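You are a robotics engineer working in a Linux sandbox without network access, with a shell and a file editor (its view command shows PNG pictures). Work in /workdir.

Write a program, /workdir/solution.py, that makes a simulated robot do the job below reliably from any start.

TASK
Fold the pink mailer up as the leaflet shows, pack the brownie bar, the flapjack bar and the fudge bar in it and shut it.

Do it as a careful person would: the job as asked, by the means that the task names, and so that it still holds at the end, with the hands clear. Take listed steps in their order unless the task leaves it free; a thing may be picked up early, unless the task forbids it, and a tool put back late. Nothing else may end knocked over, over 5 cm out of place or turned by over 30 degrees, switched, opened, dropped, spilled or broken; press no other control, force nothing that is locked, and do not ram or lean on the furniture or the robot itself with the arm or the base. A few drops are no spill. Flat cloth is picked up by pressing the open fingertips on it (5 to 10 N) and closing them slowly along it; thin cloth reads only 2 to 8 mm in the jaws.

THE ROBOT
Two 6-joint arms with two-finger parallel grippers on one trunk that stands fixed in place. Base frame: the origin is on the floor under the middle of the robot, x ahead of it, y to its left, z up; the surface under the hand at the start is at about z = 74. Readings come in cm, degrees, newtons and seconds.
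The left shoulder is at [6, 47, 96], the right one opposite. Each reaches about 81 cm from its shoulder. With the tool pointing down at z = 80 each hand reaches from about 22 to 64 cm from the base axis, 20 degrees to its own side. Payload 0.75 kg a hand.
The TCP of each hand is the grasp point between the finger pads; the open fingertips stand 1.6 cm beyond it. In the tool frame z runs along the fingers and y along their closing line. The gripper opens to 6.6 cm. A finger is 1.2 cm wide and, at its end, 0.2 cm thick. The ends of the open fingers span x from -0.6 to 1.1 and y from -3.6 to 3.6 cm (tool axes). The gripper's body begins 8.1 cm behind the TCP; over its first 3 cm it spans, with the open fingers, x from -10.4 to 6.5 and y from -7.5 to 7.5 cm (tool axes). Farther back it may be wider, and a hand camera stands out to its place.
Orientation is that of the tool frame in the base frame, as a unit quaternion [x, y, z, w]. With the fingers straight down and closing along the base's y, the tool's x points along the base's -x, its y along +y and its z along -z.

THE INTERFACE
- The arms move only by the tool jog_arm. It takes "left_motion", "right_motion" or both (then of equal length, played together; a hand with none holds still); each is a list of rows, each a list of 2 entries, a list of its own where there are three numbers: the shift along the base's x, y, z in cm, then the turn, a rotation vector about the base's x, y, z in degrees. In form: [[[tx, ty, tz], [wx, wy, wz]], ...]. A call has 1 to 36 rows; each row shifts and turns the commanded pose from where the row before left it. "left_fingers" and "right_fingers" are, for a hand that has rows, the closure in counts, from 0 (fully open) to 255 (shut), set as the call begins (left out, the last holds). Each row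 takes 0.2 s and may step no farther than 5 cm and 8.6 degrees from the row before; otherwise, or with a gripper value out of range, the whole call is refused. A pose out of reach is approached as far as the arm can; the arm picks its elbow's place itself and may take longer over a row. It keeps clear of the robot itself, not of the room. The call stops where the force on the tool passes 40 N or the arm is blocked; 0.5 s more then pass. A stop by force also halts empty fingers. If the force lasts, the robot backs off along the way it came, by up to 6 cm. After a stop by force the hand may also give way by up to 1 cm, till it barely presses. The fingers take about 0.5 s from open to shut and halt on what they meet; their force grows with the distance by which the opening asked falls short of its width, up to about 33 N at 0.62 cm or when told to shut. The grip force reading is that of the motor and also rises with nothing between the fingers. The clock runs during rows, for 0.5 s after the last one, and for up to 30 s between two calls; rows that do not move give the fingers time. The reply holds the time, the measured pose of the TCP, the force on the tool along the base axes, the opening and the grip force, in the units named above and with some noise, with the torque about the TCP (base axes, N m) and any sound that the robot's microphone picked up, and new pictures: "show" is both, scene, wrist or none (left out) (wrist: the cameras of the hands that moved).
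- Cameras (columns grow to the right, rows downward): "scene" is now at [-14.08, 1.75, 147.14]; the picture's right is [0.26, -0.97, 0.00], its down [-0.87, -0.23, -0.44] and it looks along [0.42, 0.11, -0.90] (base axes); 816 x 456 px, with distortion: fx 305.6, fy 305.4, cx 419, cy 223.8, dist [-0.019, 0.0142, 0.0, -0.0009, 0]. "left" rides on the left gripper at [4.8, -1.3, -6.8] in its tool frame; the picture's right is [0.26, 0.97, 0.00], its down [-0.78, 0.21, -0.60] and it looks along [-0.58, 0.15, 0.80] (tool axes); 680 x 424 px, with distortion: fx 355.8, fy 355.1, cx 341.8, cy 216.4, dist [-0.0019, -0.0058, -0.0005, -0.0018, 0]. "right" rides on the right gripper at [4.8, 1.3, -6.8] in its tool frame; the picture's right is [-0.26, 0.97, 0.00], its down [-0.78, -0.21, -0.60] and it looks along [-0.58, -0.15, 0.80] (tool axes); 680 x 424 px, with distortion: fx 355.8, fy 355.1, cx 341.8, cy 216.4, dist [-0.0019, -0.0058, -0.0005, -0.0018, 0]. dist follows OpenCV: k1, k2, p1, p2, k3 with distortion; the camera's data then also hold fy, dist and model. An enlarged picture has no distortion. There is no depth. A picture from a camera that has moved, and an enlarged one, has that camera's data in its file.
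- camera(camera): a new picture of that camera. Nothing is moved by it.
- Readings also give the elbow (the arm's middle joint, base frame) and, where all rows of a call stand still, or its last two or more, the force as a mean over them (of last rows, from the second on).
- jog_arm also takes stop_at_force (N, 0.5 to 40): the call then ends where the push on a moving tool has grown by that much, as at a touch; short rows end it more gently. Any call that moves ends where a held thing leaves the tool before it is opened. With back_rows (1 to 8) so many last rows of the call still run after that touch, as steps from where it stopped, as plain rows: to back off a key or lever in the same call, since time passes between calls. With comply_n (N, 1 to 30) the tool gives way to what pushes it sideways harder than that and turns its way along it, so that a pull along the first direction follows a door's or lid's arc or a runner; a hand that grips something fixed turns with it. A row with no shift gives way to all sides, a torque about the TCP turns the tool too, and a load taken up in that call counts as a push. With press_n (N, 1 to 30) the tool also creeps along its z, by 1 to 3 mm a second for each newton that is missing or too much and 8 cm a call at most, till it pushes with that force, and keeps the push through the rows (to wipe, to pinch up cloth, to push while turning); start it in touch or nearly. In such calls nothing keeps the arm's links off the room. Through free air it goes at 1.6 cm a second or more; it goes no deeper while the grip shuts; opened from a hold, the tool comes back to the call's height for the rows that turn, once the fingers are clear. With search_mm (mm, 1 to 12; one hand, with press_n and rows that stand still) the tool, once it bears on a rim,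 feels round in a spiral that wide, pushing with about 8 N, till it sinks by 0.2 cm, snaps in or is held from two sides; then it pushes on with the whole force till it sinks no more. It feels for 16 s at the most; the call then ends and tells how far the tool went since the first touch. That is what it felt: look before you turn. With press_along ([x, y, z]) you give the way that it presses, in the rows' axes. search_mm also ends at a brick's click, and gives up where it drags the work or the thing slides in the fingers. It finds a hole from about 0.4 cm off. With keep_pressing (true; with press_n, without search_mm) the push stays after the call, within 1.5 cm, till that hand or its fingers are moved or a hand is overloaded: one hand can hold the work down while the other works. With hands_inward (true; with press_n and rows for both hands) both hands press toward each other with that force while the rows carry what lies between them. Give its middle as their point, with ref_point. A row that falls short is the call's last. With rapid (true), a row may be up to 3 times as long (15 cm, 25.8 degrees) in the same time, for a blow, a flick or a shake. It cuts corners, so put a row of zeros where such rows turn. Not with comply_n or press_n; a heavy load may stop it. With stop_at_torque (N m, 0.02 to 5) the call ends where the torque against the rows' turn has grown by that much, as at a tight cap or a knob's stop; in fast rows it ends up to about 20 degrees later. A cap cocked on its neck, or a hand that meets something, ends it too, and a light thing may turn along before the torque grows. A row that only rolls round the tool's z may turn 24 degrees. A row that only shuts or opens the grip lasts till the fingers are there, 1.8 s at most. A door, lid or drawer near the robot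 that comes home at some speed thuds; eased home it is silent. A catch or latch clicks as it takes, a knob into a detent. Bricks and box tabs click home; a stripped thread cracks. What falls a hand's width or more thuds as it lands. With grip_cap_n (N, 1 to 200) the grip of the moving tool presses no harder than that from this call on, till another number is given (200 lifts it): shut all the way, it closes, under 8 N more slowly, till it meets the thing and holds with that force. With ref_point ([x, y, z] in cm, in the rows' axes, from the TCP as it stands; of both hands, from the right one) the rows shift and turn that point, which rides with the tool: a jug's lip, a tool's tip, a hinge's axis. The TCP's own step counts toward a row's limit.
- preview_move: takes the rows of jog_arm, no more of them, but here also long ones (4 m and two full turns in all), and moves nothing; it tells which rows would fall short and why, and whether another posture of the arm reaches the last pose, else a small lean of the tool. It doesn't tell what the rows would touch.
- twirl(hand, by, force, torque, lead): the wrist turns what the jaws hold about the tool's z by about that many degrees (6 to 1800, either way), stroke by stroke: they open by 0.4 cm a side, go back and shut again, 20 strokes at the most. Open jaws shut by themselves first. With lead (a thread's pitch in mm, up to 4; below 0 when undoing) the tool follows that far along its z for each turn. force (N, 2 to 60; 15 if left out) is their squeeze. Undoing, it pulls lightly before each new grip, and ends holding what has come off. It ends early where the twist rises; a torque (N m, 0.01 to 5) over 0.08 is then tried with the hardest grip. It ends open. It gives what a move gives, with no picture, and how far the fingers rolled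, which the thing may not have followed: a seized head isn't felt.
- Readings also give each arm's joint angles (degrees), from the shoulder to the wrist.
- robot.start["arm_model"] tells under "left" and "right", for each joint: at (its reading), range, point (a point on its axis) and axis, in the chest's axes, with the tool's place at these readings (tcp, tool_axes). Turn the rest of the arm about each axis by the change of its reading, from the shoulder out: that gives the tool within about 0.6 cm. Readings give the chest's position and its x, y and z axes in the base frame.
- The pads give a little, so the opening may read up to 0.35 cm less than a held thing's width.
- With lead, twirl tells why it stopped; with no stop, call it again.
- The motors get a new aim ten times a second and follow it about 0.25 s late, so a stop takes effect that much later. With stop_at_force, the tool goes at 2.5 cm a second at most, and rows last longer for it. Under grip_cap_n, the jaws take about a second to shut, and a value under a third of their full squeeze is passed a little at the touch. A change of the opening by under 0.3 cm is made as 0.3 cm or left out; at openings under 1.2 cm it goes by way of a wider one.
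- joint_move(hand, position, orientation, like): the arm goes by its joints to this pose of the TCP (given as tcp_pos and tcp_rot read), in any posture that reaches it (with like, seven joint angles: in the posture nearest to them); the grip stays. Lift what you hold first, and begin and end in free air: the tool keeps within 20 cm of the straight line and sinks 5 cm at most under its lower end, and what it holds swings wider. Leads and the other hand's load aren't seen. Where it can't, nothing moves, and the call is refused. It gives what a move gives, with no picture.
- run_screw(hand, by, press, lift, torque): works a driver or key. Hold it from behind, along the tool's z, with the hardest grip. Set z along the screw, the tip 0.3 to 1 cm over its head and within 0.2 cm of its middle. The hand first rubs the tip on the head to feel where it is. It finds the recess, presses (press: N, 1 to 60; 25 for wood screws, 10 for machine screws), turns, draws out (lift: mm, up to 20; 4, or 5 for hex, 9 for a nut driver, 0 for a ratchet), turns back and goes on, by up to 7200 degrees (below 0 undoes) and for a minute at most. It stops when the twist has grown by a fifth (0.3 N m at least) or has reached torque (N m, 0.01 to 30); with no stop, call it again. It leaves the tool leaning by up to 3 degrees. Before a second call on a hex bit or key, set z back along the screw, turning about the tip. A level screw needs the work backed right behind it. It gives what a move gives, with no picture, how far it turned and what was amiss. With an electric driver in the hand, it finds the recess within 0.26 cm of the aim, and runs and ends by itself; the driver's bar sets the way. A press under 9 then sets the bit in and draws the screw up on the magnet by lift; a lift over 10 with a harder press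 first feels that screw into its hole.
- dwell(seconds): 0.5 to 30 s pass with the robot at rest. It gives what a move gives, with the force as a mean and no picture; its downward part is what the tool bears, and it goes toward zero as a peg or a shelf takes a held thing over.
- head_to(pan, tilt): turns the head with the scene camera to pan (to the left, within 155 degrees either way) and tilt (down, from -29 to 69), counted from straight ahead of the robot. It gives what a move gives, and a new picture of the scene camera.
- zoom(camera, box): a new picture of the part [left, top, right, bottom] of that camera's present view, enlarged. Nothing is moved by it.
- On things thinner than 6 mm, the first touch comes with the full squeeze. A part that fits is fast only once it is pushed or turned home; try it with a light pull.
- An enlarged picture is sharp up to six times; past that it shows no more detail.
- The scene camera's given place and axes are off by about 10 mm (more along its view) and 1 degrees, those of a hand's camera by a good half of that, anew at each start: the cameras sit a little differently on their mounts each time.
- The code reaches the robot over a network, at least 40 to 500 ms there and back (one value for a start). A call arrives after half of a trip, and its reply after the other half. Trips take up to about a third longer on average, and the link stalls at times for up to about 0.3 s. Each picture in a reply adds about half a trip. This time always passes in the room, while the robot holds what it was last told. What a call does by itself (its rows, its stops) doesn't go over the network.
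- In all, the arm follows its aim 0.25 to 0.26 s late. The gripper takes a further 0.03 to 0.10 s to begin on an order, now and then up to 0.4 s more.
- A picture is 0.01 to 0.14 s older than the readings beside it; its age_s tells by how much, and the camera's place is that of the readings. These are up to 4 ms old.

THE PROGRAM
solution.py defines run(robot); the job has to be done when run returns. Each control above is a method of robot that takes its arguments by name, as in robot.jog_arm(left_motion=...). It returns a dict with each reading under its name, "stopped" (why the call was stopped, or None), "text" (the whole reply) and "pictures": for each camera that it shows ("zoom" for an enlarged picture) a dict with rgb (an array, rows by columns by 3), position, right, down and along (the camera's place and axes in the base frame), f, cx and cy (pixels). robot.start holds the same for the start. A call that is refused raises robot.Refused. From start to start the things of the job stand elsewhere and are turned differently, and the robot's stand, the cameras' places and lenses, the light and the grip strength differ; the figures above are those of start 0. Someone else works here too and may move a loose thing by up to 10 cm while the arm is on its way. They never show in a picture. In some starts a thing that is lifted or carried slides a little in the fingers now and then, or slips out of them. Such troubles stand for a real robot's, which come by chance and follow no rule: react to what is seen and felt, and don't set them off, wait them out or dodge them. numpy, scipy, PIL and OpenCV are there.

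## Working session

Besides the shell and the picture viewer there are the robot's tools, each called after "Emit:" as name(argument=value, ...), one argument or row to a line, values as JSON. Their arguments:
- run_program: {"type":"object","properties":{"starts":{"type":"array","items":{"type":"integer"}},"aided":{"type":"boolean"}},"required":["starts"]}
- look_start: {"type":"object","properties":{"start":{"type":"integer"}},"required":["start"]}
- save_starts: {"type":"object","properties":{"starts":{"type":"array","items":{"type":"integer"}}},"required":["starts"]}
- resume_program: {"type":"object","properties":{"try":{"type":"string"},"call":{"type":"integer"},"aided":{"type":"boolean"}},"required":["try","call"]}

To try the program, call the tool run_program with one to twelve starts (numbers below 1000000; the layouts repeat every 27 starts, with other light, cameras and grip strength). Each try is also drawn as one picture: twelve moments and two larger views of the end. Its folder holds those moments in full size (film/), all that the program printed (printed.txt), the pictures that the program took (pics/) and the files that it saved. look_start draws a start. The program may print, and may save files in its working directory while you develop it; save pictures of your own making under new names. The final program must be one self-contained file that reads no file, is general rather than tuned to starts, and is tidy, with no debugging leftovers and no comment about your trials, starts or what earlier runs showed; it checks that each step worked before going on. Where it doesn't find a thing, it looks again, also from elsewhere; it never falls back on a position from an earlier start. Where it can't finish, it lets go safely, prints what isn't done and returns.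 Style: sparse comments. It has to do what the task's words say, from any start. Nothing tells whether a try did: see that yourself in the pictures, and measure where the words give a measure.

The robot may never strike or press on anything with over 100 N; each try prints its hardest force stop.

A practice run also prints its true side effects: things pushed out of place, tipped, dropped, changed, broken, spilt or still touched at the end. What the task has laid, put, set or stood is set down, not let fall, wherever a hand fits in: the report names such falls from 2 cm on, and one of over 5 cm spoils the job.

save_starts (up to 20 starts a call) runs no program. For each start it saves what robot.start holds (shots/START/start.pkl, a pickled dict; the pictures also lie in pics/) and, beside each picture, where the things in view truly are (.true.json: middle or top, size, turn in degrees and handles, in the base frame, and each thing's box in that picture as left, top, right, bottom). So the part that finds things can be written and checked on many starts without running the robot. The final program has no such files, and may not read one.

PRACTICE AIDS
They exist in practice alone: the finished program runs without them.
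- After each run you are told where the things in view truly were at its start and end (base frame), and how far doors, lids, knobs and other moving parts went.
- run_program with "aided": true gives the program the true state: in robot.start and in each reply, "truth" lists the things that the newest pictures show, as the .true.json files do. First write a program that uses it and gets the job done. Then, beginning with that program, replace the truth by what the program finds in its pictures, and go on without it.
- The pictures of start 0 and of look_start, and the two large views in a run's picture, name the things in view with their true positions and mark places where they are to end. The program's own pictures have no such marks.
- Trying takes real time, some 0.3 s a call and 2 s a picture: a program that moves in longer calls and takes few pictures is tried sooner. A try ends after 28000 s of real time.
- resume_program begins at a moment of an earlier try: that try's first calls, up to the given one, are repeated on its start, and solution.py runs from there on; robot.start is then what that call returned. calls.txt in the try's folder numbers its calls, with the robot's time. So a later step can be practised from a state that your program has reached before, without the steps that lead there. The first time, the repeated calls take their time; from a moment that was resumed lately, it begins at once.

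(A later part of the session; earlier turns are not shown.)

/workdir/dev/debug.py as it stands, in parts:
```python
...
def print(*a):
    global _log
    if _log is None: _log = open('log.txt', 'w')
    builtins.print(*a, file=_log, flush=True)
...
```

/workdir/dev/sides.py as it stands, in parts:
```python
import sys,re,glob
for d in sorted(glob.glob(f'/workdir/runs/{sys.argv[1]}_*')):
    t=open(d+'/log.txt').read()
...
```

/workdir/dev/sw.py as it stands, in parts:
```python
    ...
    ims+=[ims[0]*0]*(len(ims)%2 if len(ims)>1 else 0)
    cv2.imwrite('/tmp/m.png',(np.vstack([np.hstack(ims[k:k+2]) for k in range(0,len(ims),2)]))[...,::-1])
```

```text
truly, at the start (base frame, cm): pink mailer middle [33.8, 2.4, 74.1], turned -94.0 degrees; brownie bar middle [50.7, 26.0, 74.9], turned 96.0 degrees; pink mailer inside top [34.2, 2.3, 74.2], turned -94.0 degrees; flapjack bar middle [54.9, -37.2, 74.8], turned 18.0 degrees; fudge bar middle [46.4, -27.8, 74.8], turned 9.0 degrees; pink mailer left outer wall middle [34.7, 15.1, 74.1], turned to 0.0 degrees (shut 90.0, open 0.0); pink mailer front wall middle [24.6, 3.0, 74.1], turned to 0.0 degrees (shut 90.0, open 0.0); pink mailer back wall middle [43.1, 1.7, 74.1], turned to -0.0 degrees (shut 90.0, open 0.0); pink mailer left wall top middle [34.9, 18.6, 74.1], turned to 0.0 degrees (shut 90.0, open 0.0); pink mailer left front ear middle [25.5, 15.0, 74.1], turned to -0.0 degrees (shut 90.0, open 0.0); pink mailer left back ear middle [43.8, 13.8, 74.1], turned to 0.0 degrees (shut 90.0, open 0.0); pink mailer left inner wall middle [35.2, 21.9, 74.1], turned to 0.0 degrees (shut 90.0, open 0.0); pink mailer right outer wall middle [32.9, -10.4, 74.1], turned to 0.0 degrees (shut 90.0, open 0.0); pink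 mailer right front ear middle [23.8, -9.0, 74.1], turned to -0.0 degrees (shut 90.0, open 0.0); pink mailer right back ear middle [42.1, -10.3, 74.1], turned to 0.0 degrees (shut 90.0, open 0.0); pink mailer lid middle [52.2, 1.1, 74.1], turned to -0.0 degrees (shut 90.0, open 0.0)
truly, at the end (base frame, cm): pink mailer middle [40.3, 1.2, 74.1], turned -88.0 degrees; pink mailer left wall top middle [39.9, 10.5, 80.5], turned to 86.9 degrees (shut 90.0, open 0.0); pink mailer left front ear middle [36.5, 10.4, 77.2], turned to 89.6 degrees (shut 90.0, open 0.0); pink mailer left outer wall middle [39.9, 10.8, 77.3], turned to 89.6 degrees (shut 90.0, open 0.0); pink mailer left inner wall middle [39.9, 10.3, 77.4], turned to 93.3 degrees (shut 90.0, open 0.0); pink mailer left lid wing middle [39.9, 9.6, 77.9], turned to 96.6 degrees (shut 90.0, open 0.0); pink mailer lid middle [40.3, 1.2, 80.3], turned to 90.7 degrees (shut 90.0, open 0.0); pink mailer right wall top middle [40.7, -8.2, 80.5], turned to 87.6 degrees (shut 90.0, open 0.0); pink mailer front wall middle [34.2, 0.9, 77.3], turned to 89.2 degrees (shut 90.0, open 0.0); pink mailer tuck flap middle [34.4, 0.9, 77.2], turned to 89.0 degrees (shut 90.0, open 0.0)
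truly, parts that move: pink mailer left outer wall turns from 90 (shut) to 0 (open) degrees: 0 at the start, -2.5 to 90.5 on the way, 89.6 at the end; pink mailer front wall turns from 90 (shut) to 0 (open) degrees: 0 at the start, 0 to 155.1 on the way, 89.2 at the end; pink mailer back wall turns from 90 (shut) to 0 (open) degrees: -0 at the start, -0 to 145.7 on the way, 91.2 at the end; pink mailer left wall top turns from 90 (shut) to 0 (open) degrees: 0 at the start, -4 to 101.9 on the way, 86.9 at the end; pink mailer left front ear turns from 90 (shut) to 0 (open) degrees: -0 at the start, -37.9 to 172 on the way, 89.6 at the end; pink mailer left back ear turns from 90 (shut) to 0 (open) degrees: 0 at the start, -28.2 to 172 on the way, 89.5 at the end; pink mailer left inner wall turns from 90 (shut) to 0 (open) degrees: 0 at the start, 0 to 107.7 on the way, 93.3 at the end; pink mailer right outer wall turns from 90 (shut) to 0 (open) degrees: 0 at the start, -0.5 to 90.4 on the way, 89.6 at the end
Backing off: stopped in row 10 (left hand): the held thing left the tool; the commanded pose is now the measured one
The mailer is folded, packed and shut.

start 90: the program ran to its end; ended at 1226 s after 513 calls; force stops 0; side effects: none; picture: runs/069_start90/film.png
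truly, at the start (base frame, cm): pink mailer middle [31.4, 3.8, 74.1], turned -75.0 degrees; brownie bar middle [32.2, 31.6, 74.9], turned 130.0 degrees; pink mailer inside top [31.8, 3.9, 74.2], turned -75.0 degrees; flapjack bar middle [35.5, -30.2, 74.8], turned 137.0 degrees; fudge bar middle [57.6, -27.2, 74.8], turned 104.0 degrees; pink mailer right inner wall middle [36.5, -15.2, 74.1], turned to 0.0 degrees (shut 90.0, open 0.0); pink mailer right wall top middle [35.6, -11.9, 74.1], turned to 0.0 degrees (shut 90.0, open 0.0); pink mailer right outer wall middle [34.7, -8.6, 74.1], turned to 0.0 degrees (shut 90.0, open 0.0); pink mailer left outer wall middle [28.1, 16.1, 74.1], turned to 0.0 degrees (shut 90.0, open 0.0); pink mailer left back ear middle [37.1, 17.8, 74.1], turned to 0.0 degrees (shut 90.0, open 0.0); pink mailer back wall middle [40.4, 6.2, 74.1], turned to -0.0 degrees (shut 90.0, open 0.0); pink mailer right back ear middle [43.3, -5.5, 74.1], turned to 0.0 degrees (shut 90.0, open 0.0); pink mailer right front ear middle [25.7, -10.3, 74.1], turned to -0.0 degrees (shut 90.0, open 0.0); pink mailer left wall top middle [27.2, 19.4, 74.1], turned to 0.0 degrees (shut 90.0, open 0.0); pink mailer left inner wall middle [26.3, 22.7, 74.1], turned to 0.0 degrees (shut 90.0, open 0.0); pink mailer left front ear middle [19.4, 13.0, 74.1], turned to -0.0 degrees (shut 90.0, open 0.0)
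truly, at the end (base frame, cm): pink mailer middle [40.9, 1.1, 74.1], turned -88.0 degrees; pink mailer left wall top middle [40.6, 10.5, 80.5], turned to 88.7 degrees (shut 90.0, open 0.0); pink mailer left front ear middle [37.2, 10.4, 77.2], turned to 89.5 degrees (shut 90.0, open 0.0); pink mailer left outer wall middle [40.6, 10.7, 77.3], turned to 89.6 degrees (shut 90.0, open 0.0); pink mailer left lid wing middle [40.5, 9.5, 78.0], turned to 97.5 degrees (shut 90.0, open 0.0); pink mailer left inner wall middle [40.6, 10.2, 77.4], turned to 91.6 degrees (shut 90.0, open 0.0); pink mailer lid middle [40.9, 1.1, 80.4], turned to 89.6 degrees (shut 90.0, open 0.0); pink mailer right wall top middle [41.1, -8.3, 80.5], turned to 87.4 degrees (shut 90.0, open 0.0); pink mailer tuck flap middle [34.9, 0.9, 77.4], turned to 90.0 degrees (shut 90.0, open 0.0); pink mailer front wall middle [34.7, 0.9, 77.3], turned to 89.2 degrees (shut 90.0, open 0.0)
truly, parts that move: pink mailer right inner wall turns from 90 (shut) to 0 (open) degrees: 0 at the start, 0 to 107.4 on the way, 92.9 at the end; pink mailer right wall top turns from 90 (shut) to 0 (open) degrees: 0 at the start, -0.3 to 103.4 on the way, 87.4 at the end; pink mailer right outer wall turns from 90 (shut) to 0 (open) degrees: 0 at the start, -0.1 to 90.4 on the way, 89.6 at the end; pink mailer left outer wall turns from 90 (shut) to 0 (open) degrees: 0 at the start, -1 to 90.6 on the way, 89.6 at the end; pink mailer left back ear turns from 90 (shut) to 0 (open) degrees: 0 at the start, -26.5 to 172 on the way, 89.5 at the end; pink mailer back wall turns from 90 (shut) to 0 (open) degrees: -0 at the start, -0 to 147.4 on the way, 91.1 at the end; pink mailer right back ear turns from 90 (shut)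 to 0 (open) degrees: 0 at the start, -21.5 to 172 on the way, 89.5 at the end; pink mailer right front ear turns from 90 (shut) to 0 (open) degrees: -0 at the start, -27.5 to 172 on the way, 89.6 at the end
Backing off: the brownie bar has moved
The mailer is folded, packed and shut.

start 95: the program ran to its end; ended at 1221 s after 472 calls; force stops 0; side effects: none; picture: runs/069_start95/film.png
truly, at the start (base frame, cm): pink mailer middle [28.9, 7.9, 74.1], turned -65.0 degrees; brownie bar middle [42.4, 36.8, 74.9], turned 113.0 degrees; pink mailer inside top [29.2, 8.1, 74.2], turned -65.0 degrees; flapjack bar middle [62.9, -17.5, 74.8], turned 74.0 degrees; fudge bar middle [45.5, -16.8, 74.8], turned 137.0 degrees; pink mailer left back ear middle [32.0, 22.7, 74.1], turned to 0.0 degrees (shut 90.0, open 0.0); pink mailer left lid wing middle [41.0, 26.0, 74.1], turned to 0.0 degrees (shut 90.0, open 0.0); pink mailer back wall middle [37.3, 11.9, 74.1], turned to -0.0 degrees (shut 90.0, open 0.0); pink mailer lid middle [45.6, 15.8, 74.1], turned to -0.0 degrees (shut 90.0, open 0.0); pink mailer left outer wall middle [23.5, 19.5, 74.1], turned to 0.0 degrees (shut 90.0, open 0.0); pink mailer left wall top middle [22.0, 22.6, 74.1], turned to 0.0 degrees (shut 90.0, open 0.0); pink mailer tuck flap middle [53.7, 19.5, 74.1], turned to -0.0 degrees (shut 90.0, open 0.0); pink mailer left inner wall middle [20.6, 25.7, 74.1], turned to 0.0 degrees (shut 90.0, open 0.0); pink mailer right lid wing middle [50.5, 5.7, 74.1], turned to 0.0 degrees (shut 90.0, open 0.0); pink mailer right back ear middle [42.3, 0.9, 74.1], turned to 0.0 degrees (shut 90.0, open 0.0); pink mailer front wall middle [20.5, 4.0, 74.1], turned to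 0.0 degrees (shut 90.0, open 0.0)
truly, at the end (base frame, cm): pink mailer middle [41.1, 0.7, 74.1], turned -89.0 degrees; pink mailer left wall top middle [40.9, 10.0, 80.5], turned to 87.7 degrees (shut 90.0, open 0.0); pink mailer left front ear middle [37.5, 9.9, 77.2], turned to 89.6 degrees (shut 90.0, open 0.0); pink mailer left outer wall middle [40.9, 10.3, 77.3], turned to 89.6 degrees (shut 90.0, open 0.0); pink mailer left inner wall middle [40.9, 9.8, 77.4], turned to 92.5 degrees (shut 90.0, open 0.0); pink mailer left lid wing middle [40.8, 9.1, 77.9], turned to 97.9 degrees (shut 90.0, open 0.0); pink mailer right wall top middle [41.4, -8.7, 80.5], turned to 88.4 degrees (shut 90.0, open 0.0); pink mailer lid middle [41.1, 0.7, 80.3], turned to 91.0 degrees (shut 90.0, open 0.0)
truly, parts that move: pink mailer left back ear turns from 90 (shut) to 0 (open) degrees: 0 at the start, -28.5 to 172 on the way, 89.6 at the end; pink mailer left lid wing turns from 90 (shut) to 0 (open) degrees: 0 at the start, -13.1 to 172 on the way, 97.9 at the end; pink mailer back wall turns from 90 (shut) to 0 (open) degrees: -0 at the start, -0.1 to 147 on the way, 91 at the end; pink mailer lid turns from 90 (shut) to 0 (open) degrees: -0 at the start, -1.6 to 91 on the way, 91 at the end; pink mailer left outer wall turns from 90 (shut) to 0 (open) degrees: 0 at the start, -1 to 90.5 on the way, 89.6 at the end; pink mailer left wall top turns from 90 (shut) to 0 (open) degrees: 0 at the start, -0.4 to 100.4 on the way, 87.7 at the end; pink mailer tuck flap turns from 90 (shut) to 0 (open) degrees: -0 at the start, -0 to 125.7 on the way, 88.7 at the end; pink mailer left inner wall turns from 90 (shut) to 0 (open) degrees: 0 at the start, 0 to 107.3 on the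 way, 92.5 at the end
The mailer is folded, packed and shut.

start 96: the program ran to its end; ended at 1156 s after 469 calls; force stops 0; side effects: none; picture: runs/069_start96/film.png
truly, at the start (base frame, cm): pink mailer middle [32.6, 3.0, 74.1], turned -51.0 degrees; brownie bar middle [51.0, 45.6, 74.9], turned 58.0 degrees; pink mailer inside top [32.9, 3.2, 74.2], turned -51.0 degrees; flapjack bar middle [28.1, -21.7, 74.8], turned 17.0 degrees; fudge bar middle [53.0, -24.1, 74.8], turned 138.0 degrees; pink mailer right front ear middle [33.0, -12.2, 74.1], turned to -0.0 degrees (shut 90.0, open 0.0); pink mailer right outer wall middle [40.6, -7.0, 74.1], turned to 0.0 degrees (shut 90.0, open 0.0); pink mailer right wall top middle [42.8, -9.7, 74.1], turned to 0.0 degrees (shut 90.0, open 0.0); pink mailer front wall middle [25.4, -2.9, 74.1], turned to 0.0 degrees (shut 90.0, open 0.0); pink mailer right inner wall middle [44.9, -12.3, 74.1], turned to 0.0 degrees (shut 90.0, open 0.0); pink mailer left back ear middle [32.1, 18.1, 74.1], turned to 0.0 degrees (shut 90.0, open 0.0); pink mailer left outer wall middle [24.5, 12.9, 74.1], turned to 0.0 degrees (shut 90.0, open 0.0); pink mailer left wall top middle [22.3, 15.6, 74.1], turned to 0.0 degrees (shut 90.0, open 0.0); pink mailer back wall middle [39.8, 8.8, 74.1], turned to -0.0 degrees (shut 90.0, open 0.0); pink mailer left lid wing middle [40.0, 23.4, 74.1], turned to 0.0 degrees (shut 90.0, open 0.0); pink mailer left inner wall middle [20.2, 18.2, 74.1], turned to 0.0 degrees (shut 90.0, open 0.0)
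truly, at the end (base frame, cm): pink mailer middle [41.1, 0.6, 74.1], turned -88.0 degrees; pink mailer left wall top middle [40.8, 10.0, 80.5], turned to 88.1 degrees (shut 90.0, open 0.0); pink mailer left front ear middle [37.4, 9.9, 77.2], turned to 89.6 degrees (shut 90.0, open 0.0); pink mailer left outer wall middle [40.8, 10.2, 77.3], turned to 89.6 degrees (shut 90.0, open 0.0); pink mailer left lid wing middle [40.7, 9.0, 78.1], turned to 97.8 degrees (shut 90.0, open 0.0); pink mailer left inner wall middle [40.8, 9.8, 77.4], turned to 92.1 degrees (shut 90.0, open 0.0); pink mailer lid middle [41.1, 0.6, 80.5], turned to 89.0 degrees (shut 90.0, open 0.0); pink mailer right wall top middle [41.4, -8.7, 80.5], turned to 88.2 degrees (shut 90.0, open 0.0); pink mailer tuck flap middle [35.2, 0.5, 77.6], turned to 90.6 degrees (shut 90.0, open 0.0)
truly, parts that move: pink mailer right front ear turns from 90 (shut) to 0 (open) degrees: -0 at the start, -27.5 to 172 on the way, 89.6 at the end; pink mailer right outer wall turns from 90 (shut) to 0 (open) degrees: 0 at the start, -0.1 to 90.5 on the way, 89.6 at the end; pink mailer right wall top turns from 90 (shut) to 0 (open) degrees: 0 at the start, -0.3 to 102.8 on the way, 88.2 at the end; pink mailer front wall turns from 90 (shut) to 0 (open) degrees: 0 at the start, 0 to 152.8 on the way, 89.3 at the end; pink mailer right inner wall turns from 90 (shut) to 0 (open) degrees: 0 at the start, 0 to 106.5 on the way, 92.1 at the end; pink mailer left back ear turns from 90 (shut) to 0 (open) degrees: 0 at the start, -28.7 to 172 on the way, 89.5 at the end; pink mailer left outer wall turns from 90 (shut) to 0 (open) degrees: 0 at the start, -1.4 to 90.4 on the way, 89.6 at the end; pink mailer left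 wall top turns from 90 (shut) to 0 (open) degrees: 0 at the start, -0.6 to 101.7 on the way, 88.1 at the end
The mailer is folded, packed and shut.

start 98: the program ran to its end; ended at 1345 s after 527 calls; force stops 0; side effects: none; picture: runs/069_start98/film.png
truly, at the start (base frame, cm): pink mailer middle [27.2, -13.8, 74.1], turned -113.0 degrees; brownie bar middle [42.0, 21.6, 74.9], turned 102.0 degrees; pink mailer inside top [27.5, -13.9, 74.2], turned -113.0 degrees; flapjack bar middle [54.1, -42.4, 74.8], turned 173.0 degrees; fudge bar middle [60.4, -26.1, 74.8], turned -35.0 degrees; pink mailer right back ear middle [31.0, -28.4, 74.1], turned to 0.0 degrees (shut 90.0, open 0.0); pink mailer right lid wing middle [40.1, -31.3, 74.1], turned to 0.0 degrees (shut 90.0, open 0.0); pink mailer left outer wall middle [32.1, -2.0, 74.1], turned to 0.0 degrees (shut 90.0, open 0.0); pink mailer left wall top middle [33.4, 1.2, 74.1], turned to 0.0 degrees (shut 90.0, open 0.0); pink mailer left front ear middle [23.4, 0.9, 74.1], turned to -0.0 degrees (shut 90.0, open 0.0); pink mailer left inner wall middle [34.7, 4.3, 74.1], turned to 0.0 degrees (shut 90.0, open 0.0); pink mailer right wall top middle [20.9, -28.8, 74.1], turned to 0.0 degrees (shut 90.0, open 0.0); pink mailer right inner wall middle [19.6, -31.9, 74.1], turned to 0.0 degrees (shut 90.0, open 0.0); pink mailer right outer wall middle [22.2, -25.6, 74.1], turned to 0.0 degrees (shut 90.0, open 0.0); pink mailer left back ear middle [40.3, -6.2, 74.1], turned to 0.0 degrees (shut 90.0, open 0.0); pink mailer back wall middle [35.8, -17.4, 74.1], turned to -0.0 degrees (shut 90.0, open 0.0)
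truly, at the end (base frame, cm): pink mailer middle [40.7, 0.7, 74.1], turned -89.0 degrees; pink mailer left wall top middle [40.6, 10.0, 80.5], turned to 89.1 degrees (shut 90.0, open 0.0); pink mailer left front ear middle [37.2, 10.0, 77.2], turned to 89.5 degrees (shut 90.0, open 0.0); pink mailer left outer wall middle [40.6, 10.3, 77.3], turned to 89.6 degrees (shut 90.0, open 0.0); pink mailer left inner wall middle [40.6, 9.8, 77.4], turned to 91.1 degrees (shut 90.0, open 0.0); pink mailer left lid wing middle [40.5, 8.9, 78.1], turned to 102.2 degrees (shut 90.0, open 0.0); pink mailer lid middle [40.7, 0.7, 80.4], turned to 89.5 degrees (shut 90.0, open 0.0); pink mailer right wall top middle [40.8, -8.7, 80.5], turned to 87.6 degrees (shut 90.0, open 0.0); pink mailer tuck flap middle [34.8, 0.6, 77.5], turned to 90.2 degrees (shut 90.0, open 0.0); pink mailer front wall middle [34.6, 0.6, 77.3], turned to 89.2 degrees (shut 90.0, open 0.0)
truly, parts that move: pink mailer right back ear turns from 90 (shut) to 0 (open) degrees: 0 at the start, -20.6 to 172 on the way, 89.6 at the end; pink mailer right lid wing turns from 90 (shut) to 0 (open) degrees: 0 at the start, 0 to 172 on the way, 98.6 at the end; pink mailer left outer wall turns from 90 (shut) to 0 (open) degrees: 0 at the start, -1.3 to 90.5 on the way, 89.6 at the end; pink mailer left wall top turns from 90 (shut) to 0 (open) degrees: 0 at the start, -0.6 to 102.4 on the way, 89.1 at the end; pink mailer left front ear turns from 90 (shut) to 0 (open) degrees: -0 at the start, -24.3 to 172 on the way, 89.5 at the end; pink mailer left inner wall turns from 90 (shut) to 0 (open) degrees: 0 at the start, 0 to 107 on the way, 91.1 at the end; pink mailer right wall top turns from 90 (shut) to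 0 (open) degrees: 0 at the start, -0.4 to 102.9 on the way, 87.6 at the end; pink mailer right inner wall turns from 90 (shut) to 0 (open) degrees: 0 at the start, 0 to 107.5 on the way, 92.7 at the end
The mailer is folded, packed and shut.

start 99: the program ran to its end; ended at 1140 s after 483 calls; force stops 0; side effects: none; picture: runs/069_start99/film.png
truly, at the start (base frame, cm): pink mailer middle [31.1, -3.2, 74.1], turned -58.0 degrees; brownie bar middle [34.8, 39.9, 74.9], turned -109.0 degrees; pink mailer inside top [31.4, -3.0, 74.2], turned -58.0 degrees; flapjack bar middle [23.6, -31.4, 74.8], turned -111.0 degrees; fudge bar middle [40.8, -41.4, 74.8], turned -129.0 degrees; pink mailer back wall middle [39.0, 1.7, 74.1], turned to -0.0 degrees (shut 90.0, open 0.0); pink mailer left back ear middle [32.5, 11.8, 74.1], turned to 0.0 degrees (shut 90.0, open 0.0); pink mailer left outer wall middle [24.3, 7.6, 74.1], turned to 0.0 degrees (shut 90.0, open 0.0); pink mailer lid middle [46.8, 6.5, 74.1], turned to -0.0 degrees (shut 90.0, open 0.0); pink mailer left lid wing middle [41.0, 16.1, 74.1], turned to 0.0 degrees (shut 90.0, open 0.0); pink mailer left wall top middle [22.5, 10.5, 74.1], turned to 0.0 degrees (shut 90.0, open 0.0); pink mailer right inner wall middle [41.4, -19.9, 74.1], turned to 0.0 degrees (shut 90.0, open 0.0); pink mailer left inner wall middle [20.7, 13.4, 74.1], turned to 0.0 degrees (shut 90.0, open 0.0); pink mailer right wall top middle [39.7, -17.0, 74.1], turned to 0.0 degrees (shut 90.0, open 0.0); pink mailer right back ear middle [45.2, -8.7, 74.1], turned to 0.0 degrees (shut 90.0, open 0.0); pink mailer front wall middle [23.2, -8.1, 74.1], turned to 0.0 degrees (shut 90.0, open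 0.0)
truly, at the end (base frame, cm): pink mailer middle [41.7, 0.8, 74.1], turned -89.0 degrees; pink mailer left wall top middle [41.4, 10.2, 80.5], turned to 87.9 degrees (shut 90.0, open 0.0); pink mailer left front ear middle [38.0, 10.1, 77.2], turned to 89.6 degrees (shut 90.0, open 0.0); pink mailer left outer wall middle [41.4, 10.4, 77.3], turned to 89.6 degrees (shut 90.0, open 0.0); pink mailer left inner wall middle [41.4, 10.0, 77.4], turned to 92.4 degrees (shut 90.0, open 0.0); pink mailer left lid wing middle [41.4, 9.3, 77.9], turned to 96.8 degrees (shut 90.0, open 0.0); pink mailer lid middle [41.7, 0.8, 80.3], turned to 90.7 degrees (shut 90.0, open 0.0); pink mailer right wall top middle [41.9, -8.5, 80.5], turned to 87.9 degrees (shut 90.0, open 0.0)
truly, parts that move: pink mailer back wall turns from 90 (shut) to 0 (open) degrees: -0 at the start, -0 to 146 on the way, 91.1 at the end; pink mailer left back ear turns from 90 (shut) to 0 (open) degrees: 0 at the start, -28.6 to 172 on the way, 89.5 at the end; pink mailer left outer wall turns from 90 (shut) to 0 (open) degrees: 0 at the start, -1.1 to 90.4 on the way, 89.6 at the end; pink mailer lid turns from 90 (shut) to 0 (open) degrees: -0 at the start, -1.2 to 90.7 on the way, 90.7 at the end; pink mailer left lid wing turns from 90 (shut) to 0 (open) degrees: 0 at the start, -11.1 to 172 on the way, 96.8 at the end; pink mailer left wall top turns from 90 (shut) to 0 (open) degrees: 0 at the start, -0.6 to 102.4 on the way, 87.9 at the end; pink mailer right inner wall turns from 90 (shut) to 0 (open) degrees: 0 at the start, 0 to 107.2 on the way, 92.3 at the end; pink mailer left inner wall turns from 90 (shut) to 0 (open) degrees: 0 at the start, 0 to 107 on the way, 92.4 at the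 end
The mailer is folded, packed and shut.

start 101: the program ran to its end; ended at 1219 s after 522 calls; force stops 0; side effects: none; picture: runs/069_start101/film.png
truly, at the start (base frame, cm): pink mailer middle [30.0, -2.4, 74.1], turned -118.0 degrees; brownie bar middle [31.0, 36.0, 74.9], turned -20.0 degrees; pink mailer inside top [30.4, -2.6, 74.2], turned -118.0 degrees; flapjack bar middle [59.7, -36.7, 74.8], turned -135.0 degrees; fudge bar middle [45.4, -31.5, 74.8], turned -164.0 degrees; pink mailer left outer wall middle [36.1, 8.9, 74.1], turned to 0.0 degrees (shut 90.0, open 0.0); pink mailer left wall top middle [37.8, 11.9, 74.1], turned to 0.0 degrees (shut 90.0, open 0.0); pink mailer left front ear middle [27.7, 12.6, 74.1], turned to -0.0 degrees (shut 90.0, open 0.0); pink mailer right lid wing middle [41.1, -21.1, 74.1], turned to 0.0 degrees (shut 90.0, open 0.0); pink mailer left inner wall middle [39.4, 14.8, 74.1], turned to 0.0 degrees (shut 90.0, open 0.0); pink mailer left back ear middle [43.8, 3.9, 74.1], turned to 0.0 degrees (shut 90.0, open 0.0); pink mailer right back ear middle [32.3, -17.4, 74.1], turned to 0.0 degrees (shut 90.0, open 0.0); pink mailer front wall middle [21.9, 2.0, 74.1], turned to 0.0 degrees (shut 90.0, open 0.0); pink mailer back wall middle [38.2, -6.8, 74.1], turned to -0.0 degrees (shut 90.0, open 0.0); pink mailer lid middle [46.3, -11.2, 74.1], turned to -0.0 degrees (shut 90.0, open 0.0); pink mailer tuck flap middle [54.1, -15.4, 74.1], turned to -0.0 degrees (shut 90.0, open 0.0)
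truly, at the end (base frame, cm): pink mailer middle [41.1, 0.8, 74.1], turned -91.0 degrees; pink mailer left wall top middle [41.3, 10.2, 80.5], turned to 88.2 degrees (shut 90.0, open 0.0); pink mailer left front ear middle [37.9, 10.2, 77.2], turned to 89.5 degrees (shut 90.0, open 0.0); pink mailer left outer wall middle [41.3, 10.4, 77.3], turned to 89.6 degrees (shut 90.0, open 0.0); pink mailer left inner wall middle [41.3, 9.9, 77.4], turned to 92.0 degrees (shut 90.0, open 0.0); pink mailer left lid wing middle [41.2, 9.2, 77.9], turned to 98.2 degrees (shut 90.0, open 0.0); pink mailer lid middle [41.1, 0.8, 80.3], turned to 90.5 degrees (shut 90.0, open 0.0); pink mailer front wall middle [35.0, 0.9, 77.3], turned to 89.3 degrees (shut 90.0, open 0.0); pink mailer tuck flap middle [35.2, 0.9, 77.3], turned to 89.1 degrees (shut 90.0, open 0.0); pink mailer right wall top middle [40.9, -8.6, 80.5], turned to 87.8 degrees (shut 90.0, open 0.0)
truly, parts that move: pink mailer left outer wall turns from 90 (shut) to 0 (open) degrees: 0 at the start, -1.2 to 90.5 on the way, 89.6 at the end; pink mailer left wall top turns from 90 (shut) to 0 (open) degrees: 0 at the start, -0.6 to 103.1 on the way, 88.2 at the end; pink mailer left front ear turns from 90 (shut) to 0 (open) degrees: -0 at the start, -28.4 to 172 on the way, 89.5 at the end; pink mailer right lid wing turns from 90 (shut) to 0 (open) degrees: 0 at the start, 0 to 172 on the way, 97.1 at the end; pink mailer left inner wall turns from 90 (shut) to 0 (open) degrees: 0 at the start, 0 to 105.8 on the way, 92 at the end; pink mailer left back ear turns from 90 (shut) to 0 (open) degrees: 0 at the start, -28.6 to 172 on the way, 89.5 at the end; pink mailer right back ear turns from 90 (shut) to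 0 (open) degrees: 0 at the start, -12.4 to 172 on the way, 89.5 at the end; pink mailer front wall turns from 90 (shut) to 0 (open) degrees: 0 at the start, 0 to 153.1 on the way, 89.3 at the end
Backing off: stopped in row 8 (right hand): the held thing left the tool; the commanded pose is now the measured one
The mailer is folded, packed and shut.

start 103: the program ran to its end; ended at 1175 s after 508 calls; force stops 0; side effects: none; picture: runs/069_start103/film.png
truly, at the start (base frame, cm): pink mailer middle [34.3, -6.2, 74.1], turned -113.0 degrees; brownie bar middle [41.7, 41.4, 74.9], turned -107.0 degrees; pink mailer inside top [34.7, -6.4, 74.2], turned -113.0 degrees; flapjack bar middle [48.6, -22.2, 75.0], turned 106.0 degrees; fudge bar middle [54.8, -33.7, 74.8], turned -38.0 degrees; pink mailer left front ear middle [30.6, 8.4, 74.1], turned to -0.0 degrees (shut 90.0, open 0.0); pink mailer left wall top middle [40.7, 8.7, 74.1], turned to -0.0 degrees (shut 90.0, open 0.0); pink mailer right lid wing middle [47.1, -23.8, 74.1], turned to -0.0 degrees (shut 90.0, open 0.0); pink mailer left inner wall middle [42.0, 11.8, 74.1], turned to -0.0 degrees (shut 90.0, open 0.0); pink mailer left outer wall middle [39.3, 5.5, 74.1], turned to -0.0 degrees (shut 90.0, open 0.0); pink mailer right back ear middle [38.0, -20.9, 74.1], turned to 0.0 degrees (shut 90.0, open 0.0); pink mailer front wall middle [25.8, -2.6, 74.1], turned to 0.0 degrees (shut 90.0, open 0.0); pink mailer left back ear middle [47.5, 1.3, 74.1], turned to 0.0 degrees (shut 90.0, open 0.0); pink mailer lid middle [51.3, -13.5, 74.1], turned to 0.0 degrees (shut 90.0, open 0.0); pink mailer tuck flap middle [59.5, -17.0, 74.1], turned to 0.0 degrees (shut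 90.0, open 0.0); pink mailer right inner wall middle [26.6, -24.3, 74.1], turned to -0.0 degrees (shut 90.0, open 0.0)
truly, at the end (base frame, cm): pink mailer middle [41.0, 0.8, 74.1], turned -88.0 degrees; pink mailer left wall top middle [40.6, 10.2, 80.5], turned to 87.6 degrees (shut 90.0, open 0.0); pink mailer left front ear middle [37.2, 10.0, 77.2], turned to 89.6 degrees (shut 90.0, open 0.0); pink mailer left outer wall middle [40.6, 10.4, 77.3], turned to 89.6 degrees (shut 90.0, open 0.0); pink mailer left inner wall middle [40.6, 9.9, 77.4], turned to 92.7 degrees (shut 90.0, open 0.0); pink mailer left lid wing middle [40.5, 9.2, 78.0], turned to 97.8 degrees (shut 90.0, open 0.0); pink mailer lid middle [40.9, 0.8, 80.4], turned to 90.2 degrees (shut 90.0, open 0.0); pink mailer right wall top middle [41.3, -8.6, 80.5], turned to 88.4 degrees (shut 90.0, open 0.0); pink mailer tuck flap middle [35.0, 0.6, 77.3], turned to 89.4 degrees (shut 90.0, open 0.0); pink mailer front wall middle [34.8, 0.6, 77.3], turned to 89.2 degrees (shut 90.0, open 0.0)
truly, parts that move: pink mailer left front ear turns from 90 (shut) to 0 (open) degrees: -0 at the start, -36.1 to 172 on the way, 89.6 at the end; pink mailer left wall top turns from 90 (shut) to 0 (open) degrees: -0 at the start, -0.5 to 98.4 on the way, 87.6 at the end; pink mailer right lid wing turns from 90 (shut) to 0 (open) degrees: -0 at the start, -0 to 172 on the way, 101.6 at the end; pink mailer left inner wall turns from 90 (shut) to 0 (open) degrees: -0 at the start, -0 to 107.7 on the way, 92.7 at the end; pink mailer left outer wall turns from 90 (shut) to 0 (open) degrees: -0 at the start, -1.2 to 90.6 on the way, 89.6 at the end; pink mailer right back ear turns from 90 (shut) to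 0 (open) degrees: 0 at the start, -20.1 to 172 on the way, 89.6 at the end; pink mailer front wall turns from 90 (shut) to 0 (open) degrees: 0 at the start, 0 to 154.7 on the way, 89.2 at the end; pink mailer left back ear turns from 90 (shut) to 0 (open) degrees: 0 at the start, -27.8 to 172 on the way, 89.5 at the end
Backing off: the fudge bar has moved
The mailer is folded, packed and shut.

start 106: the program ran to its end; ended at 1148 s after 494 calls; force stops 0; side effects: none; picture: runs/069_start106/film.png
truly, at the start (base frame, cm): pink mailer middle [27.3, -6.3, 74.1], turned -100.0 degrees; brownie bar middle [37.2, 28.0, 74.9], turned -38.0 degrees; pink mailer inside top [27.7, -6.4, 74.2], turned -100.0 degrees; flapjack bar middle [34.8, -40.2, 74.8], turned -144.0 degrees; fudge bar middle [51.7, -24.7, 74.8], turned -144.0 degrees; pink mailer left back ear middle [38.5, 3.9, 74.1], turned to 0.0 degrees (shut 90.0, open 0.0); pink mailer left outer wall middle [29.6, 6.3, 74.1], turned to 0.0 degrees (shut 90.0, open 0.0); pink mailer right lid wing middle [43.6, -20.7, 74.1], turned to 0.0 degrees (shut 90.0, open 0.0); pink mailer left wall top middle [30.3, 9.7, 74.1], turned to 0.0 degrees (shut 90.0, open 0.0); pink mailer back wall middle [36.5, -8.0, 74.1], turned to -0.0 degrees (shut 90.0, open 0.0); pink mailer right back ear middle [34.1, -19.8, 74.1], turned to 0.0 degrees (shut 90.0, open 0.0); pink mailer left inner wall middle [30.9, 13.0, 74.1], turned to 0.0 degrees (shut 90.0, open 0.0); pink mailer left lid wing middle [47.7, 1.3, 74.1], turned to 0.0 degrees (shut 90.0, open 0.0); pink mailer left front ear middle [20.5, 7.2, 74.1], turned to -0.0 degrees (shut 90.0, open 0.0); pink mailer lid middle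 [45.5, -9.7, 74.1], turned to -0.0 degrees (shut 90.0, open 0.0); pink mailer right inner wall middle [23.8, -25.6, 74.1], turned to 0.0 degrees (shut 90.0, open 0.0)
truly, at the end (base frame, cm): pink mailer middle [41.3, 1.1, 74.1], turned -88.0 degrees; pink mailer left wall top middle [40.9, 10.5, 80.5], turned to 87.2 degrees (shut 90.0, open 0.0); pink mailer left front ear middle [37.5, 10.3, 77.2], turned to 89.6 degrees (shut 90.0, open 0.0); pink mailer left outer wall middle [40.9, 10.7, 77.3], turned to 89.6 degrees (shut 90.0, open 0.0); pink mailer left lid wing middle [40.8, 9.6, 78.0], turned to 96.8 degrees (shut 90.0, open 0.0); pink mailer left inner wall middle [40.9, 10.2, 77.4], turned to 93.0 degrees (shut 90.0, open 0.0); pink mailer right wall top middle [41.6, -8.3, 80.5], turned to 87.7 degrees (shut 90.0, open 0.0); pink mailer lid middle [41.3, 1.1, 80.4], turned to 89.6 degrees (shut 90.0, open 0.0); pink mailer tuck flap middle [35.3, 0.9, 77.5], turned to 90.0 degrees (shut 90.0, open 0.0); pink mailer front wall middle [35.1, 0.9, 77.3], turned to 89.3 degrees (shut 90.0, open 0.0)
truly, parts that move: pink mailer left back ear turns from 90 (shut) to 0 (open) degrees: 0 at the start, -28.5 to 172 on the way, 89.5 at the end; pink mailer left outer wall turns from 90 (shut) to 0 (open) degrees: 0 at the start, -1.4 to 90.4 on the way, 89.6 at the end; pink mailer right lid wing turns from 90 (shut) to 0 (open) degrees: 0 at the start, 0 to 172 on the way, 96.6 at the end; pink mailer left wall top turns from 90 (shut) to 0 (open) degrees: 0 at the start, -1.7 to 102.2 on the way, 87.2 at the end; pink mailer back wall turns from 90 (shut) to 0 (open) degrees: -0 at the start, -0 to 146.1 on the way, 91.1 at the end; pink mailer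 right back ear turns from 90 (shut) to 0 (open) degrees: 0 at the start, -11.6 to 172 on the way, 89.5 at the end; pink mailer left inner wall turns from 90 (shut) to 0 (open) degrees: 0 at the start, 0 to 106.9 on the way, 93 at the end; pink mailer left lid wing turns from 90 (shut) to 0 (open) degrees: 0 at the start, -12.9 to 172 on the way, 96.8 at the end
The mailer is folded, packed and shut.
```

```bash
cd /workdir; cat > /tmp/c.py <<'E'
import glob,cv2,numpy as np,sys
tiles=[]
for d in sorted(glob.glob(f'/workdir/runs/{sys.argv[1]}_*'),key=lambda d:int(d.split('start')[1])):
    z=sorted(glob.glob(d+'/pics/*_zoom.png')); l=sorted(glob.glob(d+'/pics/*_left.png'))
    a=cv2.imread(z[-2]); b=cv2.imread(l[-1]); h,w=a.shape[:2]
    a=cv2.resize(a[:,w//2-int(h*.45):w//2+int(h*.45)],(243,270),interpolation=cv2.INTER_AREA); b=cv2.resize(b[:,100:560],(293,270),interpolation=cv2.INTER_AREA)
    t=np.hstack([a,b]); cv2.putText(t,d.split('start')[1],(4,22),0,0.8,(0,255,255),2); tiles.append(t)
cv2.imwrite('/tmp/m.png',np.vstack([np.hstack(tiles[k:k+3]) for k in range(0,len(tiles),3)]))
E
python3 /tmp/c.py 069; for s in 88 101; do echo == $s; cat runs/069_start$s/printed.txt; grep -n -i "left the tool\|thud" runs/069_start$s/calls.txt | cut -c1-260; done; head -3 runs/069_start88/calls.txt | cut -c1-200; grep -il "thud" runs/069_*/calls.txt
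```

```text
== 88
Backing off: stopped in row 10 (left hand): the held thing left the tool; the commanded pose is now the measured one
The mailer is folded, packed and shut.
== 101
Backing off: stopped in row 8 (right hand): the held thing left the tool; the commanded pose is now the measured one
The mailer is folded, packed and shut.
1 2.5 s joint_move
2 4.0 s joint_move
3 5.3 s head_to
```

View /tmp/m.png

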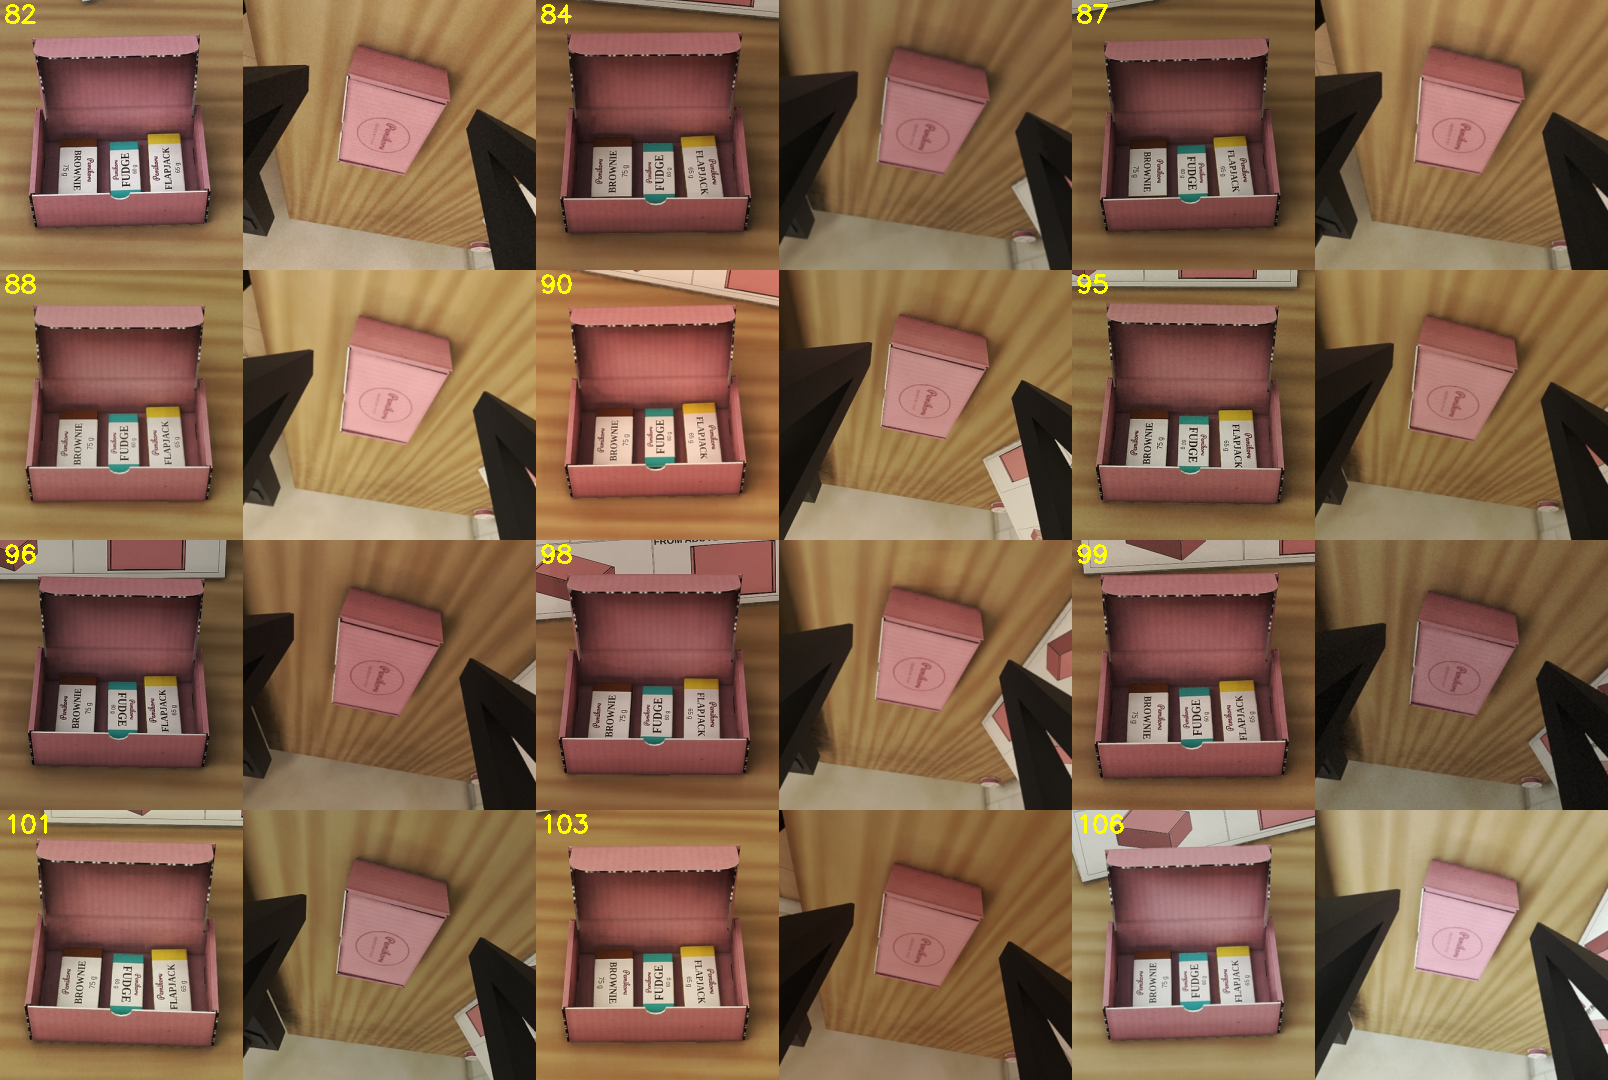

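```bash
cd /workdir; cat > /tmp/c2.py <<'E'
import glob,cv2,numpy as np
rows=[]
for s in (88,101):
    f=sorted(glob.glob(f'/workdir/runs/069_start{s}/pics/*_scene.png'))[2:]
    print(s,[x[-13:-10] for x in f])
    T=[]
    for x in f[:12]:
        a=cv2.imread(x)[130:330,190:650].copy(); a=cv2.resize(a,(400,174)); cv2.putText(a,f'{s}:{x[-13:-10]}',(4,18),0,0.6,(0,255,255),2); T.append(a)
    T+=[T[0]*0]*(-len(T)%4)
    rows+=[np.hstack(T[k:k+4]) for k in range(0,len(T),4)]
cv2.imwrite('/tmp/m.png',np.vstack(rows))
E
python3 /tmp/c2.py; grep -h -B2 -A1 "Trouble: stopped in row" runs/06[78]_start{28,29,67}/log.txt 2>/dev/null | grep '^#' | sed 's/ \+/ /g' | cut -c1-130
```

```text
88 ['026', '027', '044', '063', '077', '093', '169', '453', '469', '485']
101 ['025', '026', '045', '064', '079', '095', '195', '462', '478', '494']
#41 t90 jog_ | l [-11.94 42.74 3.42] e[-0.19 0.1 -0.18] F[ 0. -0. -7.] w4.49/5
#42 t93 jog_ | l [-12.75 47.32 3.44] e[ 1.48 -6.39 -0.16] F[-2. -1. -1.] w2.50/0 STOP stopped in row 11 (left hand): the held thin
#43 t94 jog_ | l [-12.69 47.35 3.53] e[0.06 0.02 0.08] F[ 3. 0. -5.] w0.51/0
#377 t896 jog_ | r [-10.65 -47.41 3.63] e[0.1 0.24 0.03] F[-1. 0. -7.] w3.46/3
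#378 t900 jog_ | r [ -7.3 -37.24 3.53] e[ -6.49 -28.29 -5.72] F[ 1. 1. -1.] w0.02/0 STOP stopped in row 11 (right hand): the held 
#379 t901 jog_ | r [ -7.29 -37.16 3.74] e[0.01 0.08 0.21] F[-0. 0. -6.] w0.02/0
#412 t1113 jog_ | r [ -9.06 -47.33 0.6 ] e[0.22 0.12 0. ] F[-6. -1. 2.] w3.44/4
#413 t1116 jog_ | r [ -9.19 -47.24 3.78] e[0.09 0.21 0.18] F[ 1. -0. -0.] w1.86/0 STOP stopped in row 3 (right hand): the held thi
#414 t1116 jog_ | r [ -9.26 -47.23 3.79] e[-0.07 0.01 0.01] F[ 2. -1. -1.] w0.00/21 STOP stopped in row 1 (right hand): the held t
```

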